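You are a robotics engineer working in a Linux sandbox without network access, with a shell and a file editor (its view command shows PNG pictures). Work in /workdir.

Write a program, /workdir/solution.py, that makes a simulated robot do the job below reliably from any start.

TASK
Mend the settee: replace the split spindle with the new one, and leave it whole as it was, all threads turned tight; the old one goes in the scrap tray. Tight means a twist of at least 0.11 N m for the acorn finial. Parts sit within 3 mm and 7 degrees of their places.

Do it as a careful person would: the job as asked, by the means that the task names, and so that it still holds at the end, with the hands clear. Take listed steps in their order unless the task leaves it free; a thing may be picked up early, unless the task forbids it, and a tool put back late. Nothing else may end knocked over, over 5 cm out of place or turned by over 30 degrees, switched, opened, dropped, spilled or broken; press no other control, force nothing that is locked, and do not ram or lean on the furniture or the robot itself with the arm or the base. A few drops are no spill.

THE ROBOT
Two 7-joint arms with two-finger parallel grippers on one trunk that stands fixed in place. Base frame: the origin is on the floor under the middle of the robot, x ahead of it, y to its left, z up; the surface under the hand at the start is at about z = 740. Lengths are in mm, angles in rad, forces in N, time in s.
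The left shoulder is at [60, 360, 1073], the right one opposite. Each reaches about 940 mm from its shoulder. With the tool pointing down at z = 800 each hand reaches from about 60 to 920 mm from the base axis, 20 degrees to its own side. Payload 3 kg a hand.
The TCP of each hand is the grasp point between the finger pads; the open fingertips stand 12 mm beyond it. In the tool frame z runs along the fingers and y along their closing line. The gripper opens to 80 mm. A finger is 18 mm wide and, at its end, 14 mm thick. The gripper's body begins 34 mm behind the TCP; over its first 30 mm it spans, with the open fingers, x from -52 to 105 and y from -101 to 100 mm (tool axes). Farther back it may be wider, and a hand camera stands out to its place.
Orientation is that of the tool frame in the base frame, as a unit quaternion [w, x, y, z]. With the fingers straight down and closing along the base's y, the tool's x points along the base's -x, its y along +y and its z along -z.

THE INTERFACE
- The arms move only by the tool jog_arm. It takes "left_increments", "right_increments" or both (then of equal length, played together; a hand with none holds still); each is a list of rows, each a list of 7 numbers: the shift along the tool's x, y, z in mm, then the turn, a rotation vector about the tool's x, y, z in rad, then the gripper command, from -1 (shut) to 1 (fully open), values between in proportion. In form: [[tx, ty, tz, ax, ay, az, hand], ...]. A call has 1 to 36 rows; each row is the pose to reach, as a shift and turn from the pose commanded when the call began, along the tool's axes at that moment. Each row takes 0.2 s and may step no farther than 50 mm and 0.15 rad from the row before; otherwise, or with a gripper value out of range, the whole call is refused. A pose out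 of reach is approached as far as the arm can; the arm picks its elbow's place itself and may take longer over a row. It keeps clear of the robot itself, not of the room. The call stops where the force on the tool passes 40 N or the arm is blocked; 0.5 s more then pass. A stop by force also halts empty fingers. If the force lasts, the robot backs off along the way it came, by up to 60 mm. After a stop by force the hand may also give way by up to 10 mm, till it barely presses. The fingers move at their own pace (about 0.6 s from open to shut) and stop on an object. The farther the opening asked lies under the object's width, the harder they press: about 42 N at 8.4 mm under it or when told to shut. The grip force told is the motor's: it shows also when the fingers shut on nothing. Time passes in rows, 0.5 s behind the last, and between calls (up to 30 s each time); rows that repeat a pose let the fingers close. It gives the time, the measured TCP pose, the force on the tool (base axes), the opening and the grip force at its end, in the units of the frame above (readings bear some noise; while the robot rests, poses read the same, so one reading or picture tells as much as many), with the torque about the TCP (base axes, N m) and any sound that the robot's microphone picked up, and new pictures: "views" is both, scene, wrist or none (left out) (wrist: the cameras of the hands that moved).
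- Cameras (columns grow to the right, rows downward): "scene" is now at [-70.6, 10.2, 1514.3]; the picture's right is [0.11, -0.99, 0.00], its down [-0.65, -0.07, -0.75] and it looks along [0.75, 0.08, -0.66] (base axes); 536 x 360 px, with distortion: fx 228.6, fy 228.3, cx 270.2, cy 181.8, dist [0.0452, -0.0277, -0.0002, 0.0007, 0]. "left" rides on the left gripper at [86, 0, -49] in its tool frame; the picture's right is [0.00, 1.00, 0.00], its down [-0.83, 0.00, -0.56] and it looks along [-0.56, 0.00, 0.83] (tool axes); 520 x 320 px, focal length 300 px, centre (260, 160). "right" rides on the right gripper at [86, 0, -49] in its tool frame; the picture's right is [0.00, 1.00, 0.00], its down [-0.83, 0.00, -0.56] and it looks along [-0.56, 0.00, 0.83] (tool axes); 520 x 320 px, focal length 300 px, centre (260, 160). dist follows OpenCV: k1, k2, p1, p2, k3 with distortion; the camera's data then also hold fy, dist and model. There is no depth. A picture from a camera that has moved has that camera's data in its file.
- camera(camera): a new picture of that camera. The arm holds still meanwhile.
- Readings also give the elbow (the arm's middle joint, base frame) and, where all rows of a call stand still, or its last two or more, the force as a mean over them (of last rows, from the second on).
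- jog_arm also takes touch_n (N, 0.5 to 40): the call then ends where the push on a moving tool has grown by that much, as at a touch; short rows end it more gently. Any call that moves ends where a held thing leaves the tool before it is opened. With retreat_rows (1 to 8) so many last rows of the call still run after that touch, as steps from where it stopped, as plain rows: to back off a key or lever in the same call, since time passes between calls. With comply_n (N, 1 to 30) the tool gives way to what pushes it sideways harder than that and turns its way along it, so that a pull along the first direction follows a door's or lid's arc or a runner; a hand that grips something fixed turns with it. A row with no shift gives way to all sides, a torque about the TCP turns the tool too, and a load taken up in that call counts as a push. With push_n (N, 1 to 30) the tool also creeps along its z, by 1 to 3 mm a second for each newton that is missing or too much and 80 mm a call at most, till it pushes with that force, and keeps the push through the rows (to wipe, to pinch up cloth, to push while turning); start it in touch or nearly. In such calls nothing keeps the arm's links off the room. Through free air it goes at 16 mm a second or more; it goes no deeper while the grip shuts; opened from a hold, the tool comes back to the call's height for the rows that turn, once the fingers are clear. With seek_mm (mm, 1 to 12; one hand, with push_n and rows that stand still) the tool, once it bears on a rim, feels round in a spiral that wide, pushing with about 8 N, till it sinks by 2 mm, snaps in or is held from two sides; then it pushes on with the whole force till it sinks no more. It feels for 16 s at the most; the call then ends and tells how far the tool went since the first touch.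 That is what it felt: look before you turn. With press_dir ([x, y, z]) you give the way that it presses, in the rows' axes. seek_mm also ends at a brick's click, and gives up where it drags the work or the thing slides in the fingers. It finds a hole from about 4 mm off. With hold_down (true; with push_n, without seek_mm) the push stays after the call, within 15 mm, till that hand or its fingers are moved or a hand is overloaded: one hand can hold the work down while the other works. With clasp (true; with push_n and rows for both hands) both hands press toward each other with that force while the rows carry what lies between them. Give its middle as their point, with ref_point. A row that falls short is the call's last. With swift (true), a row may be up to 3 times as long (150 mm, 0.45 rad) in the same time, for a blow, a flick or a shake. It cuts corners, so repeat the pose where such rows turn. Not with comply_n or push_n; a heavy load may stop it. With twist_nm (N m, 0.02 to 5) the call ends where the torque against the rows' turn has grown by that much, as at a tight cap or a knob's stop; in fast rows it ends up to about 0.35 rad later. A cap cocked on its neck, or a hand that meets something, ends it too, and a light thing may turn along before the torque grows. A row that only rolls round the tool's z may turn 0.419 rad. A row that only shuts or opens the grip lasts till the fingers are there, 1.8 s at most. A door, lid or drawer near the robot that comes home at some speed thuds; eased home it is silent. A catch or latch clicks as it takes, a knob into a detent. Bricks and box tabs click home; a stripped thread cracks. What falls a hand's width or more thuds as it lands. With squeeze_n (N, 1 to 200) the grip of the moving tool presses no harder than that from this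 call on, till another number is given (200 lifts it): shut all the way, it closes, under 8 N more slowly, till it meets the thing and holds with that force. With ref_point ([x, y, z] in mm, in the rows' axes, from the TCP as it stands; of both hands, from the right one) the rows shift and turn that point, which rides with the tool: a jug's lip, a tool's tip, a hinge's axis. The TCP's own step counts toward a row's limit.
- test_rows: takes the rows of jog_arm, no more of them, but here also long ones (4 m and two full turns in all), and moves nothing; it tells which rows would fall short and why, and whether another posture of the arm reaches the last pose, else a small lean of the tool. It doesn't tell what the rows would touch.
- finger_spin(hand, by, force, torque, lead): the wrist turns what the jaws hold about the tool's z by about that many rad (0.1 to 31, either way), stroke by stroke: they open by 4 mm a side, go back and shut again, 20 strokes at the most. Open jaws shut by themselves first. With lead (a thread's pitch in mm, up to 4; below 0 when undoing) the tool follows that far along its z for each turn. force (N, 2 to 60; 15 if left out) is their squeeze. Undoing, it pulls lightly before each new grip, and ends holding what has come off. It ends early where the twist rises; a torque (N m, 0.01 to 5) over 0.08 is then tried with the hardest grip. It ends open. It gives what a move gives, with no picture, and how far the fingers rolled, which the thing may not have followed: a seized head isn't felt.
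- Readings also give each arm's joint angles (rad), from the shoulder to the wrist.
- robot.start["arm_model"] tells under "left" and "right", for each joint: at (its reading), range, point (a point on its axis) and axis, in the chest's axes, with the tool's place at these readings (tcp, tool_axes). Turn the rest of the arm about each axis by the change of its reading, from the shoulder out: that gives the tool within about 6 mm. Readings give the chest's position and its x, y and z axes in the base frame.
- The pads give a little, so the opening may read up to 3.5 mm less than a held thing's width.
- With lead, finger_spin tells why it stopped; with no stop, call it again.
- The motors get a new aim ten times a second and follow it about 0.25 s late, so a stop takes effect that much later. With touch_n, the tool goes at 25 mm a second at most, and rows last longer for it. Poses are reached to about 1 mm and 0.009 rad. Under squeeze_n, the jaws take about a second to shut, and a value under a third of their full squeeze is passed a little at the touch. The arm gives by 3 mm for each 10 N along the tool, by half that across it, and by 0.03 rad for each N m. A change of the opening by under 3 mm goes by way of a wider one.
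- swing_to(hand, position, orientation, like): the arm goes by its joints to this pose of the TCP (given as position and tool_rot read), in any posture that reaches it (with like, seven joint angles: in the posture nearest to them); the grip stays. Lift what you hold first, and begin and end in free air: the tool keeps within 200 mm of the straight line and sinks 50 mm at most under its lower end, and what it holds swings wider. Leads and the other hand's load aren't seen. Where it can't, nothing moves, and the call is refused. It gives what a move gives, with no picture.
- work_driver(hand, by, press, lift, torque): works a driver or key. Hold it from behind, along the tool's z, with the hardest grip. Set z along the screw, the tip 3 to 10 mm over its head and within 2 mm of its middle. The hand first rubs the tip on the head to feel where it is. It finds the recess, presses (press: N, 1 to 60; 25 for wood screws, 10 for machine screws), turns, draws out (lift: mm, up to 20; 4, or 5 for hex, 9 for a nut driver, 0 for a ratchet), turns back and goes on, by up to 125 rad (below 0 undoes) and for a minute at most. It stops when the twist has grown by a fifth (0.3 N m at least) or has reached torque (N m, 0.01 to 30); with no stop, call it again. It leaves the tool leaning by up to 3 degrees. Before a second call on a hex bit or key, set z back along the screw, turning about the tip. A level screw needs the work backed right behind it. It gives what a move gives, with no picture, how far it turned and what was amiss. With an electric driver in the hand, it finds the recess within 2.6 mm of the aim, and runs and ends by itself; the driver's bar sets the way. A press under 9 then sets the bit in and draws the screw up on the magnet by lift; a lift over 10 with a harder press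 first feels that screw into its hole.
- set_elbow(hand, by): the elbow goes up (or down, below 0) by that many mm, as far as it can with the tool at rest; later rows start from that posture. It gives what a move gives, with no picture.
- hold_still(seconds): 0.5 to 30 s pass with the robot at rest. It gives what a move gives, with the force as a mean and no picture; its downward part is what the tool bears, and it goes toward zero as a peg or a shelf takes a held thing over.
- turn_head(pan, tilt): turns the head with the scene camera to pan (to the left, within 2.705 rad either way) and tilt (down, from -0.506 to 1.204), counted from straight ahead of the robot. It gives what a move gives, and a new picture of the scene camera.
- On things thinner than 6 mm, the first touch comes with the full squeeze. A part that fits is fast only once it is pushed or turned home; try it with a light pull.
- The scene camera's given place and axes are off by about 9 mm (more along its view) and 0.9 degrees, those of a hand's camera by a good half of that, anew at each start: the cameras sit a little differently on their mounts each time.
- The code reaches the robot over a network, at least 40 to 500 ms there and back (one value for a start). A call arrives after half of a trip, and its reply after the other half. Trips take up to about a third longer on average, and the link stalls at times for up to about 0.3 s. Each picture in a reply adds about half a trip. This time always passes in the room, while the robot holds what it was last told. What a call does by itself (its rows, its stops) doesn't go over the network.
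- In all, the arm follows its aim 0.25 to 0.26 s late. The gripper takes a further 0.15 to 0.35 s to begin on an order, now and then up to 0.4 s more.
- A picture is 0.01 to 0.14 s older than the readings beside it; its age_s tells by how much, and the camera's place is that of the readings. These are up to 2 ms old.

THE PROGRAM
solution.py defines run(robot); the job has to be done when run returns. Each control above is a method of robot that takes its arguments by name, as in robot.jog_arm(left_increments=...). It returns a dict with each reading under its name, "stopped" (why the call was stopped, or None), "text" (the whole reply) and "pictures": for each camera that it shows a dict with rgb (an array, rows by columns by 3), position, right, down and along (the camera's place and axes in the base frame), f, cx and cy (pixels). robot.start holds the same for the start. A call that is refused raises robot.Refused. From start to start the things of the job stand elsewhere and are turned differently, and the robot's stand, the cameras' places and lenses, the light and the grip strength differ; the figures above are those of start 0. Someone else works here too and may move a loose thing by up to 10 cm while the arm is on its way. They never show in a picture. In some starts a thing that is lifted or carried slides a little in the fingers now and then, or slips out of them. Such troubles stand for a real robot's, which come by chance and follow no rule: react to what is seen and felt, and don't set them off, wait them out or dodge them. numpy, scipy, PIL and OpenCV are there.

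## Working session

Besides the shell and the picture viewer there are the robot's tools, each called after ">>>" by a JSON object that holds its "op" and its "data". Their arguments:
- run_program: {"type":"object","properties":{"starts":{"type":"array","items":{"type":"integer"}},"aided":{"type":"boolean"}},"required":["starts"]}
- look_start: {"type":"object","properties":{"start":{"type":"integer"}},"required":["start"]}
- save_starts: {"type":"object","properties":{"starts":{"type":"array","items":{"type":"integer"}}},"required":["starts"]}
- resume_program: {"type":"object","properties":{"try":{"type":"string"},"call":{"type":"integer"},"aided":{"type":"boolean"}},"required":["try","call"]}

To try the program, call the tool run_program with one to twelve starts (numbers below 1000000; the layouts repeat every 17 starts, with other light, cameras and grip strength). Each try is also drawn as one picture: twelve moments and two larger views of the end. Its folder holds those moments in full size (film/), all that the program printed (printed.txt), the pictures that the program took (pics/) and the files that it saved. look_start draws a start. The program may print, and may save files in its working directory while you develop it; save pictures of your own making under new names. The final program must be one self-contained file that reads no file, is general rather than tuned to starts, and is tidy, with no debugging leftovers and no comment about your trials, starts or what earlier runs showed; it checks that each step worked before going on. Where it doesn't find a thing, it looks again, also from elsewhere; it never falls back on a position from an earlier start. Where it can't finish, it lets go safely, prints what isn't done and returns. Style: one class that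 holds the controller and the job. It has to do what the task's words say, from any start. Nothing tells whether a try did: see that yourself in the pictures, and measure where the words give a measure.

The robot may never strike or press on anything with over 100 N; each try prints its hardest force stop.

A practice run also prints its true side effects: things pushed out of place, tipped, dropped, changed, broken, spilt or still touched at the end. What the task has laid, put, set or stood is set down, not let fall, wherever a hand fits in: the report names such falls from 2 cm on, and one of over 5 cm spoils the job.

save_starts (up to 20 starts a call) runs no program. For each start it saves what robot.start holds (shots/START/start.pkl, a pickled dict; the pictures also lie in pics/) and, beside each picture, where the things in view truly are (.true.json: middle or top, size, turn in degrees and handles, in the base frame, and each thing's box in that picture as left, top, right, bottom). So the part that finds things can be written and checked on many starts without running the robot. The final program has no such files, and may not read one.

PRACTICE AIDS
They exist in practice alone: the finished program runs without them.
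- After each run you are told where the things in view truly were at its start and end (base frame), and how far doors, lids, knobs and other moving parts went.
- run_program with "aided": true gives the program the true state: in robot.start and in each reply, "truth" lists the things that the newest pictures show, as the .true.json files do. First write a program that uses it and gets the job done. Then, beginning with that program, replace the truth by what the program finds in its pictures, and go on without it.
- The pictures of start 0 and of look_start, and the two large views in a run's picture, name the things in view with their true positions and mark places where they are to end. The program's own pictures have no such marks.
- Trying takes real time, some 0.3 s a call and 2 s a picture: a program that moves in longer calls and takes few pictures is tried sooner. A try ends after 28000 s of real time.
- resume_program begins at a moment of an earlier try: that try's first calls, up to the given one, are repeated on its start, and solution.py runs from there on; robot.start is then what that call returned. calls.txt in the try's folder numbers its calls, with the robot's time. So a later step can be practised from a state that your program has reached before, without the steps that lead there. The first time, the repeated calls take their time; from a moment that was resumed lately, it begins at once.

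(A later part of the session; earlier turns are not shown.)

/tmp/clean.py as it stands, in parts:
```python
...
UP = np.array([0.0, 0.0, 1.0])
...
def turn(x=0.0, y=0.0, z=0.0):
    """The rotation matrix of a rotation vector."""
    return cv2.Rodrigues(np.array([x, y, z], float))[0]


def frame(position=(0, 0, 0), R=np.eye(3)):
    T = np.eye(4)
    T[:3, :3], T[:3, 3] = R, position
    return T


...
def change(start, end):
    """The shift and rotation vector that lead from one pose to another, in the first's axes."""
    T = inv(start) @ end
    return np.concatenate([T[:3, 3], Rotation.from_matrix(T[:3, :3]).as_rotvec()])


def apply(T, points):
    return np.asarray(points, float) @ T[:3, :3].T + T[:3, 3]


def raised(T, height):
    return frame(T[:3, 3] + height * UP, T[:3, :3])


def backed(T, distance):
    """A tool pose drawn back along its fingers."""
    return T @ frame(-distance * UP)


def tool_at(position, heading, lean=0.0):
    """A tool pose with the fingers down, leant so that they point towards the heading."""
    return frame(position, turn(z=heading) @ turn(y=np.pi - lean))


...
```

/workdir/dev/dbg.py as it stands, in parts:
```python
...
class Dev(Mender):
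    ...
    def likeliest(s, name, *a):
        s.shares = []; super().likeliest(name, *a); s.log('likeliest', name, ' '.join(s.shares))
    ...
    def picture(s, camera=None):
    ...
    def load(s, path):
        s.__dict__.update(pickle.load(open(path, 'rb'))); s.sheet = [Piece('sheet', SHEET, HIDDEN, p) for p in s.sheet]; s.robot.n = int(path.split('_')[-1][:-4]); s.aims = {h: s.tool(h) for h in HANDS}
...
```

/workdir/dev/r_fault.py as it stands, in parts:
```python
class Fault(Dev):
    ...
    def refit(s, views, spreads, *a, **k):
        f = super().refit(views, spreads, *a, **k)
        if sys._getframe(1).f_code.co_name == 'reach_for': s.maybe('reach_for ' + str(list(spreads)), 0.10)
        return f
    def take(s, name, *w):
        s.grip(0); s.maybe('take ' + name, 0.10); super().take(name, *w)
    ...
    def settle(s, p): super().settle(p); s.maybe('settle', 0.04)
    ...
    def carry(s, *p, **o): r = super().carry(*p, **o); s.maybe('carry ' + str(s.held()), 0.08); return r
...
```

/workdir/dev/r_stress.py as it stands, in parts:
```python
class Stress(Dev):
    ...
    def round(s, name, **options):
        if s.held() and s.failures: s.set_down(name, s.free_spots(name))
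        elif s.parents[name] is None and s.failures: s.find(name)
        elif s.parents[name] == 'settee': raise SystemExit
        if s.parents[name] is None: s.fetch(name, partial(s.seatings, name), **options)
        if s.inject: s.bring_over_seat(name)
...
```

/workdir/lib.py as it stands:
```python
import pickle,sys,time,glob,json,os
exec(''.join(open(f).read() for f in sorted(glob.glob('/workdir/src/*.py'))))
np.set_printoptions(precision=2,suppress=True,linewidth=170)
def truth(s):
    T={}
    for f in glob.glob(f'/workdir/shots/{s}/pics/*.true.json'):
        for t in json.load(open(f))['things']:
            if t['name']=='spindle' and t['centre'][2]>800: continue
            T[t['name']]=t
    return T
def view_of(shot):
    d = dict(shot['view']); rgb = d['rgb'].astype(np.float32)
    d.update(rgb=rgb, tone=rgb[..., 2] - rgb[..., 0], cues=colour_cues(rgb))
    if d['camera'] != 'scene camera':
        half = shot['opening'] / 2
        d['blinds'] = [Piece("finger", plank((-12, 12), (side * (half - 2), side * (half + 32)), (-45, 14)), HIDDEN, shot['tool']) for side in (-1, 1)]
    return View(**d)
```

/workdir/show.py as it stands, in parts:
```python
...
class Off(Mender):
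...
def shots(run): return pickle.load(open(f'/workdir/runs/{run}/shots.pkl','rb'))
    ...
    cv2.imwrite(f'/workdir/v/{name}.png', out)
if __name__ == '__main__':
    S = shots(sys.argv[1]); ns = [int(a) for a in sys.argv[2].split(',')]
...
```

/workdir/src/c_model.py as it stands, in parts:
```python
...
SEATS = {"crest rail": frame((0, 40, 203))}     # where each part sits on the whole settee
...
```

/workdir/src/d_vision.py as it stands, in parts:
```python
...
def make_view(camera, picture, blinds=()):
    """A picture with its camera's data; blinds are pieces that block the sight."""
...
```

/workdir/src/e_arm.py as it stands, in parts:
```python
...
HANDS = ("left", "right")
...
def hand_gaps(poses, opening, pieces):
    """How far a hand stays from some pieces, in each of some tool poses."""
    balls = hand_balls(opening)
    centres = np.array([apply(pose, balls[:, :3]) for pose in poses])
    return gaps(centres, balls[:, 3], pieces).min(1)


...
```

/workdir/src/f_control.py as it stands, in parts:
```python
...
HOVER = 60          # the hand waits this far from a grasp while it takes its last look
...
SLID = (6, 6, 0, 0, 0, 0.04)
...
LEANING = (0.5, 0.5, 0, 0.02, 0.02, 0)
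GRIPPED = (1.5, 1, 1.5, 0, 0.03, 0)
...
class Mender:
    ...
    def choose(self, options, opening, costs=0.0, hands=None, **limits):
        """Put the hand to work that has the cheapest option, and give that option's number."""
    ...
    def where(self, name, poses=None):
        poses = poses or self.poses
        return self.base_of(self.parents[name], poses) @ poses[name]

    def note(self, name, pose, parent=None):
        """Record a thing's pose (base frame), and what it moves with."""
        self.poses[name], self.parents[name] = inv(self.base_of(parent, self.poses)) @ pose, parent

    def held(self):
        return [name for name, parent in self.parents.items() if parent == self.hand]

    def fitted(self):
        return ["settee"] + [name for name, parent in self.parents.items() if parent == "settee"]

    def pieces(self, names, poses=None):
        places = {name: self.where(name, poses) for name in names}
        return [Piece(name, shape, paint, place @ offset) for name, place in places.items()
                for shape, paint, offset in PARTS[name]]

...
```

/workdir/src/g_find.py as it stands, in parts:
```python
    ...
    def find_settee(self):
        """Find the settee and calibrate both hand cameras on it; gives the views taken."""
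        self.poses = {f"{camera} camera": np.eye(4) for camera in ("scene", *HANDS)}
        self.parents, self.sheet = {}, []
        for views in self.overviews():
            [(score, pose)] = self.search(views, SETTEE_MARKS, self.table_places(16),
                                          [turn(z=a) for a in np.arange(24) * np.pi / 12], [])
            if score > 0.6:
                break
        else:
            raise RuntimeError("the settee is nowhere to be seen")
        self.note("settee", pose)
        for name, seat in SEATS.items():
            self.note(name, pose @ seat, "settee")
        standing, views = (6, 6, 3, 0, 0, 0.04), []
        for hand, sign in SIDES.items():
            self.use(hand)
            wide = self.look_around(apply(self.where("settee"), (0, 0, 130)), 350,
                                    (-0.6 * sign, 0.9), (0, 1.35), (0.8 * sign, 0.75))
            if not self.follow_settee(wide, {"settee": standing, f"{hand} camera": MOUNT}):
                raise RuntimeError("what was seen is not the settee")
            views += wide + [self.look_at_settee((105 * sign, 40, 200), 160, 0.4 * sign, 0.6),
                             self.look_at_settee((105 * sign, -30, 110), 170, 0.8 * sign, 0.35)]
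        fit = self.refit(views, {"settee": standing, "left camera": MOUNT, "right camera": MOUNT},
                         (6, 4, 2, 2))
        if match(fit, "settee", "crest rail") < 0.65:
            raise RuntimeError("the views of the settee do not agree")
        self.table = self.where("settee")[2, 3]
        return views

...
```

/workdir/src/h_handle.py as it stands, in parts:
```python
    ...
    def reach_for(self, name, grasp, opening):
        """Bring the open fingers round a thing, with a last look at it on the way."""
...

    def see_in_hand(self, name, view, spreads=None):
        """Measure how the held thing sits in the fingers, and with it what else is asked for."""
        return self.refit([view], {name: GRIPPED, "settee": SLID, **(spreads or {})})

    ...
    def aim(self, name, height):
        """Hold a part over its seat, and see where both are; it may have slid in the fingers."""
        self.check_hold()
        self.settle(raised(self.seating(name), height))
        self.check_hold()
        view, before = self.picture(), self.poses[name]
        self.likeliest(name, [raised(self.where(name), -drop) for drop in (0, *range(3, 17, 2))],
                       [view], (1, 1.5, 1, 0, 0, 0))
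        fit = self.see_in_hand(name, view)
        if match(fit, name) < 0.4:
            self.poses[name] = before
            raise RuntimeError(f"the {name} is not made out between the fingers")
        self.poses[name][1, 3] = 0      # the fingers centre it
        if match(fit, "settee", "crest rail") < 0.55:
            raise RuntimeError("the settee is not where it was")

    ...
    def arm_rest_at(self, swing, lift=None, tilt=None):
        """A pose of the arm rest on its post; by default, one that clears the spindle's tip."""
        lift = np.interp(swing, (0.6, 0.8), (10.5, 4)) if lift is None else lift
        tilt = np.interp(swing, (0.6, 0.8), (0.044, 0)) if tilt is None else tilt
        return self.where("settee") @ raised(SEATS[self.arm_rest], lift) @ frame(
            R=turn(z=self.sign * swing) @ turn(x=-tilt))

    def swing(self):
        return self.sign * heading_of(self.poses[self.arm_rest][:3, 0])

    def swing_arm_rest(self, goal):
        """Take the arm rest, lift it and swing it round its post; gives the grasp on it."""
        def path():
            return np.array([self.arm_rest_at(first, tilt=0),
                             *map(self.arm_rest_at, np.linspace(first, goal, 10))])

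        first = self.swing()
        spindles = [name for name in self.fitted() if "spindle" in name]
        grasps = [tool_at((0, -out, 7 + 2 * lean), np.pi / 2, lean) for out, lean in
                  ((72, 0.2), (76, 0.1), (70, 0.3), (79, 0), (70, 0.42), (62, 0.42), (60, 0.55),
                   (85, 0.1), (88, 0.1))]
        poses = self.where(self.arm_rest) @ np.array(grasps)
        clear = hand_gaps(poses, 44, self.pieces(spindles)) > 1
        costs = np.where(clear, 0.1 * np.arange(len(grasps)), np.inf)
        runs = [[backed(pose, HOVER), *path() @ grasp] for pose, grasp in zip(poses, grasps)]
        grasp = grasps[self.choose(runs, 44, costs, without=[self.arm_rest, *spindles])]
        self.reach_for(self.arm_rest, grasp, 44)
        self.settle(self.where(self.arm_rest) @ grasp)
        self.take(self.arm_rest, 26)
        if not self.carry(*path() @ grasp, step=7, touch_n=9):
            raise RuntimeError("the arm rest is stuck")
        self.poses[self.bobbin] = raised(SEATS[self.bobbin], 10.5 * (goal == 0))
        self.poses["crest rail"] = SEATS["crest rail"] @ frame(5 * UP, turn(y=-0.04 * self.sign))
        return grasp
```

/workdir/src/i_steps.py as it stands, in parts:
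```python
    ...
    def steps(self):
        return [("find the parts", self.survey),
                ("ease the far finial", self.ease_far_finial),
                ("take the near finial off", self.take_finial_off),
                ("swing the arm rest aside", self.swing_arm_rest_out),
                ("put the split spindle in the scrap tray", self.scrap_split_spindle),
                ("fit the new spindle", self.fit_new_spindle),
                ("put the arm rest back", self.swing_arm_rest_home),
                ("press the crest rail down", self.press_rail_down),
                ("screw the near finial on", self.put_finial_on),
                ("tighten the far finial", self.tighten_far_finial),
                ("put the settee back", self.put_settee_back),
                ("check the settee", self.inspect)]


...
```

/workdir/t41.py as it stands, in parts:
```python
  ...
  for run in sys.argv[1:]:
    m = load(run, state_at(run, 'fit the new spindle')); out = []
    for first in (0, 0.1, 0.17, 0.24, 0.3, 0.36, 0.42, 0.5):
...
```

```bash
cd /workdir && cat > t42.py <<'E'
from show import *
def arm_shots(run):
    return [s for s in shots(run) if any('arm rest' in n and p in HANDS for n, p in s['parents'].items())]
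def bad():
    s = dict(arm_shots('043_start108')[0]); j = json.load(open('runs/042_start108/pics/295_right.json'))
    j['rgb'] = cv2.imread('runs/042_start108/pics/295_right.png')[..., ::-1].copy()
    v = make_view('right camera', j); old = s['view']['pose']
    s['tool'] = v.pose @ inv(old) @ s['tool']
    s['view'] = v._replace(rgb=j['rgb'], tone=None, cues=None, blinds=[])._asdict(); return s
def test(s, tag):
    m = Off(s); name = m.held()[0]; v = view_of(s); before = m.where(name); out = []
    sh = []
    for drop in (0, 3, 5, 7, 9, 11):
        m.note(name, raised(before, -drop), m.hand); f = m.refit([v], {name: (1, 1.5, 1, 0, 0, 0)}, (10, 5, 2))
        sh.append(f"{f.found[name]:2d}/{f.expected[name]:2d}:{(apply(m.where(name), (0,-80,0)) - apply(before, (0,-80,0)))[2]:5.1f}")
    m.note(name, before, m.hand)
    m.likeliest(name, [raised(before, -drop) for drop in (0, *range(3, 17, 2))], [v], (1, 1.5, 1, 0, 0, 0))
    f = m.refit([v], {name: GRIPPED, 'settee': SLID, 'new spindle': LEANING})
    print(tag.ljust(14), ' '.join(sh), '|', change(before @ frame((0,-80,0)), m.where(name) @ frame((0,-80,0)))[:3].round(1), 'spindle', f.found['new spindle'], f.expected['new spindle'])
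    return m
if __name__ == '__main__':
    test(bad(), 'BAD')
    for run in sorted(glob.glob('runs/039_*') + glob.glob('runs/041_*') + glob.glob('runs/043_*')):
        for s in arm_shots(run[5:]): test(s, run[5:])
E
OMP_NUM_THREADS=1 python3 t42.py
```

```text
BAD             0/17:  0.0  4/12: -3.7 11/12: -5.5 12/13: -6.5  9/14: -7.6  6/17:-10.7 | [ 0.4  0.7 -6. ] spindle 0 0
039_start100   18/23:  0.4  1/23: -3.0  2/18: -4.9  2/20: -7.1  1/25: -9.0  1/27:-10.9 | [-1.   0.6  0.3] spindle 19 19
039_start101   14/17:  0.4  4/16: -2.2  1/11: -4.6  1/14: -6.9  1/17: -9.0  1/17:-10.9 | [-0.8  0.4  0.4] spindle 15 15
039_start102   20/23:  0.7  3/20: -1.9  2/16: -4.9  2/18: -7.1  2/20: -9.0  1/20:-11.0 | [1.4 0.6 0.7] spindle 20 20
039_start103   17/22:  0.1 17/21: -1.0  2/17: -5.0  2/21: -7.0  1/23: -9.0  2/27:-11.1 | [-0.8  0.2  0. ] spindle 19 19
039_start107   15/15:  0.1  3/12: -2.3  1/ 9: -5.0  2/ 9: -6.8  1/11: -8.7  4/15:-11.0 | [0.  0.1 0.1] spindle 13 13
039_start93    19/20:  0.4  8/21: -1.9  1/15: -4.9  0/19: -7.0  0/19: -8.9  2/21:-11.0 | [0.6 0.2 0.4] spindle 32 32
039_start94    11/11: -0.0  3/ 5: -2.7  1/ 6: -5.0  6/ 7: -7.0  7/ 9: -9.0  8/ 9:-11.0 | [-0.3  0.  -0.1] spindle 11 11
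039_start95    13/13:  0.1  0/ 7: -2.8  0/ 7: -5.0  3/ 8: -7.0  5/ 8: -9.0  5/ 9:-11.0 | [-1.   0.1  0.1] spindle 15 15
039_start96    22/26: -0.4 25/28: -1.2  3/24: -5.0  2/23: -7.0  2/23: -8.9  1/25:-11.0 | [-1.1  0.5 -0.7] spindle 27 27
039_start97    14/15: -0.1  3/10: -2.9  3/ 9: -5.2  5/11: -7.0  6/11: -9.0  8/15:-11.0 | [-1.2 -0.1 -0.1] spindle 14 14
039_start98    17/22:  0.0 12/18: -2.2  3/16: -4.7  2/18: -7.1  2/20: -9.3  1/23:-11.0 | [-0.3  0.1 -0. ] spindle 14 14
039_start99     9/17:  0.9  0/21: -3.0  0/15: -5.0  0/18: -7.0  0/22: -9.0  0/26:-11.0 | [-1.3  0.4  1.1] spindle 22 22
041_start1050  15/17:  0.0  5/13: -2.3  1/10: -4.7  2/13: -6.9  1/15: -8.9  1/17:-10.7 | [0.  0.1 0. ] spindle 17 17
041_start1051  19/25: -0.4 17/24: -1.6  3/18: -4.9  3/21: -7.0  4/25: -9.0  3/29:-10.9 | [-0.3 -0.2 -0.4] spindle 17 17
041_start1051  16/19:  0.4  5/ 9: -2.2  2/13: -5.3  1/13: -6.7  1/16: -8.7  2/20:-11.0 | [-0.2  0.4  0.3] spindle 14 14
041_start1052  16/19:  0.2  8/19: -1.7  2/12: -4.8  1/15: -7.0  2/14: -8.8  1/18:-11.0 | [0.4 0.2 0.2] spindle 22 22
041_start1053  10/11:  0.2  0/ 7: -3.0  0/ 8: -5.0  1/ 8: -7.0  1/ 9: -9.0  0/11:-11.0 | [-1.9  0.1  0.2] spindle 14 14
041_start1053  11/11:  0.3  0/12: -3.0  0/10: -5.0  0/12: -7.0  0/12: -9.0  0/11:-11.0 | [-1.7  0.3  0.3] spindle 16 16
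041_start1054  17/20:  1.0  0/26: -3.0  0/22: -5.0  0/19: -7.0  0/20: -9.0  0/24:-11.0 | [-0.3  0.6  1. ] spindle 24 24
041_start1055  20/26: -0.2 22/25: -1.2  3/21: -5.0  2/21: -7.0  2/23: -9.0  2/26:-11.2 | [-0.7  0.1 -0.3] spindle 20 20
041_start1056  17/17: -0.7 14/18: -1.9  3/11: -4.9  2/13: -6.9  1/14: -9.0  2/16:-11.0 | [-1.1 -0.4 -0.9] spindle 15 15
041_start1057  10/10:  0.8  0/ 8: -3.0  0/ 5: -5.0  5/ 6: -7.0  5/ 6: -9.0  5/ 9:-11.0 | [-0.2  0.6  0.9] spindle 18 18
041_start1058  15/23: -0.2  9/20: -2.1  3/15: -4.5  2/19: -7.1  2/20: -9.2  1/22:-11.0 | [-0.1 -0.2 -0.2] spindle 15 15
041_start1059  14/20:  0.2  8/13: -2.6  2/13: -4.9  2/16: -7.1  2/17: -9.1  1/21:-11.0 | [1.2 0.  0.2] spindle 11 11
043_start108   14/14:  0.5  5/14: -2.0  1/18: -4.9  2/10: -6.8  5/10: -9.4  8/13:-10.7 | [0.6 0.3 0.5] spindle 21 21
```

```bash
cd /workdir && cp -r src old/src_042 && cat ed.py && cat > e45.py <<'E'
import re
p='src/h_handle.py'; s=open(p).read()
def rep(a,b):
    global s
    assert s.count(a)==1,(s.count(a),a); s=s.replace(a,b)
rep('''    def see_in_hand(self, name, view, spreads=None):''','''    def sag(self, name, view):
        """Find how far the held thing has slid down in the fingers since it was last seen."""
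        before = self.where(name)
        self.likeliest(name, [raised(before, -drop) for drop in (0, *range(3, 17, 2))], [view],
                       (1, 1.5, 1, 0, 0, 0))
        return (before - self.where(name))[2, 3]

    def see_in_hand(self, name, view, spreads=None):''')
rep('''        self.likeliest(name, [raised(self.where(name), -drop) for drop in (0, *range(3, 17, 2))],
                       [view], (1, 1.5, 1, 0, 0, 0))
''','''        self.sag(name, view)
''')
i=s.index('    def swing_arm_rest(self, goal):')
s=s[:i]+'''    def arm_rest_way(self, swings, grasp):
        """The tool poses that lift the arm rest and lead it through some angles."""
        return np.array([self.arm_rest_at(swings[0], tilt=0), *map(self.arm_rest_at, swings)]) @ grasp

    def take_arm_rest(self, swings):
        """Take the arm rest clear of the spindle, in a grasp that suits its way; gives that."""
        spindles = [name for name in self.fitted() if "spindle" in name]
        grasps = [tool_at((0, -out, 7 + 2 * lean), np.pi / 2, lean) for out, lean in
                  ((72, 0.2), (76, 0.1), (70, 0.3), (79, 0), (70, 0.42), (62, 0.42), (60, 0.55),
                   (86, 0.1), (92, 0.1))]
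        poses = self.where(self.arm_rest) @ np.array(grasps)
        gap = np.minimum(*(hand_gaps(poses, width, self.pieces(spindles)) for width in (44, 26)))
        costs = np.where(gap > 1, 0.1 * np.arange(len(grasps)), np.inf)
        runs = [[backed(pose, HOVER), *self.arm_rest_way(swings, grasp)]
                for pose, grasp in zip(poses, grasps)]
        grasp = grasps[self.choose(runs, 44, costs, without=[self.arm_rest, *spindles])]
        self.reach_for(self.arm_rest, grasp, 44)
        self.settle(self.where(self.arm_rest) @ grasp)
        self.take(self.arm_rest, 26)
        return grasp

    def swing_arm_rest(self, goal):
        """Lift the arm rest and swing it round its post; gives the grasp on it.

        Before it passes over the spindle, a look makes sure that it is still held high enough.
        """
        def lead(poses):
            if not self.carry(*poses, step=7, touch_n=9):
                raise RuntimeError("the arm rest is stuck")

        swings = np.linspace(self.swing(), goal, 10)
        grasp = self.take_arm_rest(swings)
        before, after = np.split(self.arm_rest_way(swings, grasp), [2 + np.argmax(swings < 0.39)])
        lead(before)
        if self.sag(self.arm_rest, self.picture()) > 2 + self.failures / 2:
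            lead(before[::-1])
            self.carry(self.arm_rest_at(swings[0], 0, 0) @ grasp, step=2, touch_n=4)
            raise RuntimeError("the arm rest slid in the fingers")
        lead(after)
        self.poses[self.bobbin] = raised(SEATS[self.bobbin], 10.5 * (goal == 0))
        self.poses["crest rail"] = SEATS["crest rail"] @ frame(5 * UP, turn(y=-0.04 * self.sign))
        return grasp
'''
open(p,'w').write(s)
E
python3 e45.py; cat src/*.py | awk 'length>100'; cat dev/r_stress.py dev/r_fault.py; cat runs/042_start106/printed.txt; ls runs/042_start106/pics | grep png | tr '\n' ' '; cat src/g_find.py
```

```text
import re,glob
def rep(old,new,count=1):
    hits=[f for f in glob.glob('/workdir/src/*.py') if old in open(f).read()]
    assert len(hits)==1,(old,hits)
    s=open(hits[0]).read(); assert count==0 or s.count(old)==count,(old,s.count(old))
    open(hits[0],'w').write(s.replace(old,new))
def method(name,new):
    """replace a whole method or function"""
    for f in glob.glob('/workdir/src/*.py'):
        s=open(f).read()
        m=re.search(r'^( {0,4})def '+name+r'\(.*?(?=^\1def |^\1# ---|^(?=\S)|\Z)' ,s,re.S|re.M) if re.search(r'^    def '+name+r'\(',s,re.M) else None
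        if re.search(r'^    def '+name+r'\(',s,re.M):
            a=re.search(r'^    def '+name+r'\(',s,re.M).start(); m=re.search(r'^(    def |    # ---|\S)',s[a+5:].split('\n',1)[1],re.M)
            off=s.index('\n',a)+1; b=off+m.start() if m else len(s)
            open(f,'w').write(s[:a]+(new.strip('\n')+'\n\n' if new.strip() else '')+s[b:]); return
        if re.search(r'^def '+name+r'\(',s,re.M):
            a=re.search(r'^def '+name+r'\(',s,re.M).start(); off=s.index('\n',a)+1; m=re.search(r'^\S',s[off:],re.M); b=off+m.start() if m else len(s)
            open(f,'w').write(s[:a]+(new.strip('\n')+'\n\n\n' if new.strip() else '')+s[b:]); return
    raise KeyError(name)
        return np.array([self.arm_rest_at(swings[0], tilt=0), *map(self.arm_rest_at, swings)]) @ grasp
class Stress(Dev):
    inject = False; count = 0
    def examine(s, name, guess):
        ok = super().examine(name, guess); T = s.where(name)
        true = [(t['name'], t['centre'], t.get('tilt')) for t in s.robot.truth or [] if 'centre' in t and name.split()[-1] in t['name'] and t['centre'][2] < 845 and np.linalg.norm(np.array(t['centre']) - T[:3, 3]) < 200]
        s.log('EXAMINED', name, ok, T[:3, 3], 'tilt', round(float(np.degrees(np.arccos(np.clip(T[2, 2], -1, 1))))), 'local', apply(inv(s.where('settee')), T[:3, 3]), true)
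        return ok
    def bring_over_seat(s, name):
        s.armed = s.inject
        try: super().bring_over_seat(name)
        finally: s.armed = False
    armed = False
    def go(s, goal):
        if s.armed and s.held():
            s.inject = s.armed = False; s.count += 1
            rng = np.random.default_rng(int(abs(s.robot.start['pictures']['scene']['position'][0]) * 1000 + abs(s.robot.start['pictures']['scene']['position'][1]) * 100) + s.count + SALT)
            legs = s.route(goal); qs = [np.array(s.now[s.hand + '_joint angles'])] + [q for q, _ in legs]
            k = rng.integers(len(legs)); f = rng.uniform(0.05, 0.8)
            way = np.linspace(qs[k], qs[k + 1], 200); tools = s.chest() @ forward(s.arms[s.hand], way)[2]
            for q, pose in legs[:k] + [(way[int(f * 200)], tools[int(f * 200)])]:
                x, y, z, w = Rotation.from_matrix(pose[:3, :3]).as_quat().tolist()
                s.call("swing_to", hand=s.hand, position=pose[:3, 3].tolist(), orientation=[w, x, y, z], like=q.tolist())
            s.aims[s.hand] = s.tool(s.hand); rows = []; last = s.aims[s.hand]
            for T in tools[int(f * 200):]:
                c = change(last, T)
                if (norm(c[:3]) > 25 or norm(c[3:]) > 0.1) and len(rows) < 4: rows.append([*change(s.aims[s.hand], T), 0.1]); last = T
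            s.log('INJECT drop', s.held(), 'from', s.tool(s.hand)[:3, 3], 'local', apply(inv(s.where('settee')), s.tool(s.hand)[:3, 3]), len(rows))
            s.play(rows + [rows[-1] if rows else [0] * 6 + [0.1]] * 2); s.grip(0)
            raise RuntimeError('x')
        super().go(goal)
    def round(s, name, **options):
        if s.held() and s.failures: s.set_down(name, s.free_spots(name))
        elif s.parents[name] is None and s.failures: s.find(name)
        elif s.parents[name] == 'settee': raise SystemExit
        if s.parents[name] is None: s.fetch(name, partial(s.seatings, name), **options)
        if s.inject: s.bring_over_seat(name)
    def rounds(s, name, n, **options):
        for k in range(n):
            s.inject = True
            try: ok = s.attempt(f'R{k}', partial(s.round, name, **options))
            except SystemExit: s.inject = False; return True
            if not ok: print('ROUND FAILED', name, k); return False
        return True
SALT = 0; NS = 2; NF = 5
def run(robot):
    m = Stress(robot)
    try:
        steps = m.steps()
        for k, st in enumerate(steps):
            if k == 5 and not m.rounds('new spindle', NS): break
            if k == 8:
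                if not m.rounds(m.finial, NF, leans=[0], hands=m.hands_for(m.finial)[:1]): break
                if m.held(): m.set_down(m.finial, m.free_spots(m.finial))
                break
            if not m.attempt(*st): break
    except Exception: print(traceback.format_exc()[-900:]); m.log(traceback.format_exc()[-300:])
    m.finish()
class Fault(Dev):
    on = False
    def maybe(s, tag, p):
        if s.on and s.failures < 2 and s.rng.random() < p * RATE:
            s.log('INJECT fault', tag, s.hand, s.held(), s.holder); raise RuntimeError('x ' + tag)
    def refit(s, views, spreads, *a, **k):
        f = super().refit(views, spreads, *a, **k)
        if sys._getframe(1).f_code.co_name == 'reach_for': s.maybe('reach_for ' + str(list(spreads)), 0.10)
        return f
    def take(s, name, *w):
        s.grip(0); s.maybe('take ' + name, 0.10); super().take(name, *w)
    def regrip(s, w): super().regrip(w); s.maybe('regrip', 0.025)
    def settle(s, p): super().settle(p); s.maybe('settle', 0.04)
    def go(s, g): s.maybe('go', 0.015); super().go(g)
    def aim(s, n, h): super().aim(n, h); s.maybe('aim ' + n, 0.10)
    def leave_finial(s, n): r = super().leave_finial(n); s.maybe('leave ' + n, 0.12); return r
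    def review(s): r = super().review(); s.maybe('review', 0.05); return r
    def carry(s, *p, **o): r = super().carry(*p, **o); s.maybe('carry ' + str(s.held()), 0.08); return r
    def comes_away(s, n): r = super().comes_away(n); s.maybe('comes_away ' + n + str(r), 0.08); return r
    def withdraw(s):
        on, s.on = s.on, False
        try: super().withdraw()
        finally: s.on = on
RATE = 1; SALT = 0
def run(robot):
    m = Fault(robot); p = robot.start['pictures']['scene']['position']
    m.rng = np.random.default_rng(int(abs(p[0]) * 1000 + abs(p[1]) * 100) + SALT); m.on = True
    try: m.mend()
    except Exception: print(traceback.format_exc()[-900:]); m.log(traceback.format_exc()[-300:])
    m.finish()
Trying to put the split spindle in the scrap tray: no hand can get at the split spindle
The settee is mended.
000_left.png 000_right.png 000_scene.png 004_scene.png 005_left.png 006_right.png 009_left.png 011_left.png 014_left.png 016_left.png 020_left.png 025_right.png 027_right.png 030_right.png 032_right.png 036_right.png 040_right.png 043_right.png 045_right.png 048_right.png 053_left.png 063_right.png 084_left.png 087_left.png 089_left.png 094_right.png 101_left.png 163_left.png 165_left.png 167_left.png 170_left.png 172_left.png 176_right.png 193_right.png 195_right.png 200_right.png 202_right.png 204_right.png 206_right.png 208_right.png 212_right.png 233_right.png 239_right.png 241_right.png 244_right.png 248_left.png 261_left.png 265_left.png 271_left.png 274_left.png 278_right.png 288_right.png 294_right.png 296_right.png 299_right.png 307_right.png 309_right.png 313_right.png 325_right.png 329_right.png 347_left.png 380_right.png 382_right.png 384_right.png 388_left.png 395_right.png 418_left.png 420_left.png 422_left.png     # ------------------------------------------------------------------------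 finding things

    def follow_settee(self, views, spreads=None):
        """Fit the settee to wide views, with a search if it has moved far; False if that fails."""
        spreads, before = {"settee": SLID, **(spreads or {})}, dict(self.poses)
        for span in (0, 130):
            if span:
                places = places_around(before["settee"][:3, 3], span, 6.5)
                turns = [turn(z=a) for a in np.arange(72) * np.pi / 36]
                [(_, pose)] = self.search(views, SETTEE_MARKS, places, turns, self.fitted())
                self.note("settee", pose)
            if match(self.refit(views, spreads), "settee", "crest rail") > 0.6:
                was, found = before["settee"], self.poses["settee"]
                if self.first_place is not None and norm((found - was)[:3, 3]) > 35:
                    self.first_place = found @ inv(was) @ self.first_place      # someone moved it
                return True
            self.poses = dict(before)
        return False

    def find_settee(self):
        """Find the settee and calibrate both hand cameras on it; gives the views taken."""
        self.poses = {f"{camera} camera": np.eye(4) for camera in ("scene", *HANDS)}
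        self.parents, self.sheet = {}, []
        for views in self.overviews():
            [(score, pose)] = self.search(views, SETTEE_MARKS, self.table_places(16),
                                          [turn(z=a) for a in np.arange(24) * np.pi / 12], [])
            if score > 0.6:
                break
        else:
            raise RuntimeError("the settee is nowhere to be seen")
        self.note("settee", pose)
        for name, seat in SEATS.items():
            self.note(name, pose @ seat, "settee")
        standing, views = (6, 6, 3, 0, 0, 0.04), []
        for hand, sign in SIDES.items():
            self.use(hand)
            wide = self.look_around(apply(self.where("settee"), (0, 0, 130)), 350,
                                    (-0.6 * sign, 0.9), (0, 1.35), (0.8 * sign, 0.75))
            if not self.follow_settee(wide, {"settee": standing, f"{hand} camera": MOUNT}):
                raise RuntimeError("what was seen is not the settee")
            views += wide + [self.look_at_settee((105 * sign, 40, 200), 160, 0.4 * sign, 0.6),
                             self.look_at_settee((105 * sign, -30, 110), 170, 0.8 * sign, 0.35)]
        fit = self.refit(views, {"settee": standing, "left camera": MOUNT, "right camera": MOUNT},
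                         (6, 4, 2, 2))
        if match(fit, "settee", "crest rail") < 0.65:
            raise RuntimeError("the views of the settee do not agree")
        self.table = self.where("settee")[2, 3]
        return views

    def find_sheet(self, views):
        places = lattice(np.arange(650, 1100, 8), np.arange(-400, 600, 25), [self.table])
        [(score, pose)] = self.search(views, SHEET_MARKS, places,
                                      [turn(z=a) for a in np.arange(-5, 6) * 0.05], [])
        if score > 0.25:
            self.sheet = [Piece("sheet", SHEET, HIDDEN, pose @ frame((-10, 0, 0)) @ SHEET_LEAN)]

    def facing(self):
        """The heading of someone who stands before the settee."""
        return heading_of(self.where("settee")[:3, 1])

    def look_at_settee(self, point, distance, aside, dip):
        return self.look(apply(self.where("settee"), point), distance, self.facing() + aside, dip)

    def blueness(self, views, name):
        """How blue a spindle looks, where the views show it."""
        pieces, values = self.others([]), []
        for view in self.mounted(views):
            pixels = project(view, apply(self.where(name), lattice([0], [0], range(-9, 10, 3))))
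            pixels = pixels[in_picture(view, pixels, 3)]
            hits = first_hits(view.pose[:3, 3], rays(view, pixels), pieces + view.blinds)[0]
            own = [0 <= hit < len(pieces) and pieces[hit].name == name for hit in hits]
            values.extend(sample(view.cues["blue"], pixels[own]))
        if len(values) < 3:
            raise RuntimeError(f"the {name} is hidden")
        return np.mean(values)

    def find(self, name, views=None):
        """Find a loose thing: in the views given or near its last place, then anywhere."""
        if views is None:
            last = np.append(self.where(name)[:2, 3], self.table)
            self.nearer_hand(last)
            views = self.look_around(last, 380, (-0.4, 1.1), (0.5, 1.25))
        tried = []
        for seen in chain([views], self.overviews()):
            for score, guess in self.guesses(seen, name):
                if score > 0.2 and all(norm(guess[:3, 3] - place) > 30 for place in tried):
                    if self.examine(name, guess):
                        return
                    tried.append(guess[:3, 3])
        raise RuntimeError(f"the {name} is nowhere to be seen")

    def guesses(self, views, name):
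        """Scores and poses for a loose thing: the likeliest on the table, then one on the seat."""
        if name == "scrap tray":
            return self.search(views, TRAY_MARKS, self.table_places(8),
                               [turn(z=a) for a in np.arange(12) * np.pi / 12], [name], 3)
        seat = apply(self.where("settee"),
                     lattice(range(-114, 115, 6), range(-48, 49, 6), [SEAT_TOP]))
        on_table = self.search_part(views, name, [self.table_places(6)], 3)
        return ([guess for guess in on_table if guess[0] > on_table[0][0] - 0.35]
                + self.search_part(views, name, [seat])[:1])

    def search_part(self, views, name, surfaces, count=1):
        """Scores and poses, the best first, for a part that rests on one of some surfaces."""
        guesses = []
        for places, (height, R) in product(surfaces, attitudes(name)):
            support = "settee" if places[0, 2] > self.table + 50 else "scrap tray"
            guesses += self.search(views, MARKS[name], places + height * UP, [R], [name, support],
                                   count)
        return sorted(guesses, key=lambda guess: -guess[0])

    def nearer_hand(self, point):
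        self.use(min(HANDS, key=lambda hand: norm(self.from_shoulder(hand, point))
                     + 100 * (hand != self.hand)))

    def examine(self, name, guess):
        """Take a closer look at what may be a loose thing, and note it; False if it is not."""
        self.nearer_hand(guess[:3, 3])
        self.note(name, guess)
        if name == "scrap tray":
            return self.follow_tray(self.look_around(guess[:3, 3], 340, (0, 1.3)))
        views = self.look_around(guess[:3, 3], 230, (-0.55, 0.75), (0, 1.35), (0.55, 0.75))
        found = self.follow_part(name, views)
        self.clutter[name] = self.clutter_around(self.foot_of(name), 150, views)
        return found

    def clutter_around(self, point, span, views):
        """The places near a point where the views agree that something unknown is on the table."""
        places = places_around(np.append(point[:2], self.table), span, 6)
        scores = sweep(self.mounted(views), CLUTTER_MARKS, places, [np.eye(3)], self.others([]))[0]
        return places[scores > 0.75]

    def follow_part(self, name, views):
        """Correct the place of a loose part, and how it rests; False if it is not about there."""
        foot, share, best = self.foot_of(name), 0, self.where(name)
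        guesses = self.search_part(views, name, [places_around((*foot[:2], level), 36, 3)
                                                 for level in (foot[2], self.table + BLOCK_TOP)])
        for score, pose in guesses:
            if share > 0.85 or score < max(guesses[0][0] - 0.25, 0.25):
                break
            self.note(name, pose)
            play = np.array([0.005, 0.005, 0.15]) * self.lies(name)
            found = match(self.refit(views, {name: (6, 6, 2, *play)}, (7, 4, 2)), name)
            if found > share:
                share, best = found, self.where(name)
        self.note(name, best)
        self.note(name, raised(best, max(self.table - self.foot_of(name)[2], 0)))
        return share > 0.55

    def foot_of(self, name):
        """The point under a thing's origin, level with its lowest part."""
        return np.append(self.where(name)[:2, 3], vertices(self.pieces([name]))[:, 2].min())

    def lies(self, name):
        return abs(self.where(name)[2, 2]) < 0.9

    def follow_tray(self, views):
        """Correct the place of the tray by some views; False if it is not about there."""
        guess = self.where("scrap tray")
        turns = [turn(z=a) @ guess[:3, :3] for a in np.arange(-6, 7) * 0.05]
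        [(score, pose)] = self.search(views, TRAY_MARKS, places_around(guess[:3, 3], 30, 2), turns,
                                      ["scrap tray"])
        if score > 0.35:
            self.note("scrap tray", pose)
        return score > 0.35

    def free_spots(self, name):
        """Bare places on the table, near the settee, where a part can wait; the best first."""
        middle = apply(self.where("settee"), (100 * self.sign, -120, 0))
        views = self.mounted(self.look_around(middle, 480, (-0.4, 1.2), (0.4, 1.35)))
        places = places_around(middle, 270, 30)
        bare = sweep(views, SPOT_MARKS, places, [np.eye(3)], self.others([]))[0]
        apart = gaps(places + 20 * UP, 0, self.others([name]))
        good = (bare > bare.max() - 0.12) & (bare > 0.6) & (apart > 80)
        if not good.any():
            raise RuntimeError(f"there is no free place for the {name}")
        costs = (self.carry_costs(self.where(name)[:3, 3], places)
                 - 5 * bare - np.minimum(apart, 140) / 60)
        return places[good][np.argsort(costs[good])[:90]]

    def survey(self):
        views = self.find_settee()
        blue = {word: self.blueness(views, f"{word} spindle") for word in SIDES}
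        split, sound = sorted(blue, key=blue.get)
        if blue[sound] - blue[split] < 0.4:
            raise RuntimeError("it is unclear which spindle is split")
        self.sign, self.socket = SIDES[split], SEATS[f"{split} spindle"]
        self.arm_rest, self.bobbin = f"{split} arm rest", f"{split} bobbin"
        self.finial, self.far_finial = f"{split} finial", f"{sound} finial"
        self.note("split spindle", self.where(f"{split} spindle"), "settee")
        del self.parents[f"{split} spindle"]
        self.first_place = self.where("settee")
        self.find_sheet(views)
        self.find("scrap tray", views)
        self.find("new spindle", views)
```

View /workdir/runs/042_start106/film.png

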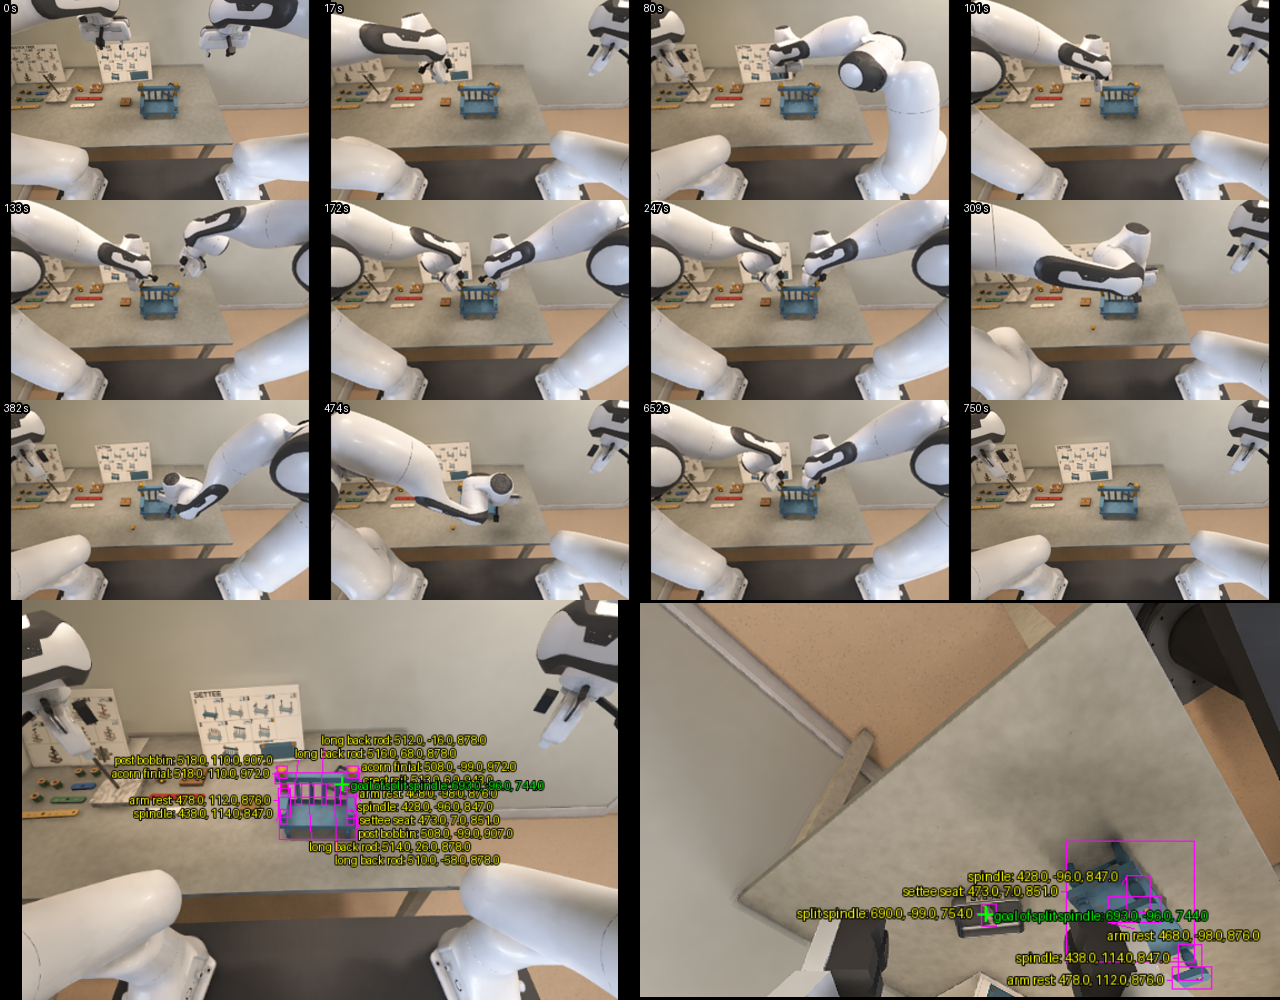

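```bash
cd /workdir && python3 - <<'E'
import cv2, numpy as np
N=['011_left','014_left','025_right','027_right','036_right','040_right','043_right','045_right','048_right','204_right','206_right','208_right']
ims=[cv2.imread(f'runs/042_start106/pics/{n}.png') for n in N]
for i,n in zip(ims,N): cv2.putText(i,n,(5,20),0,0.7,(0,255,0),2)
cv2.imwrite('/tmp/m.png',np.vstack([np.hstack(ims[k:k+3]) for k in (0,3,6,9)]))
E
```

```text
(no output)
```

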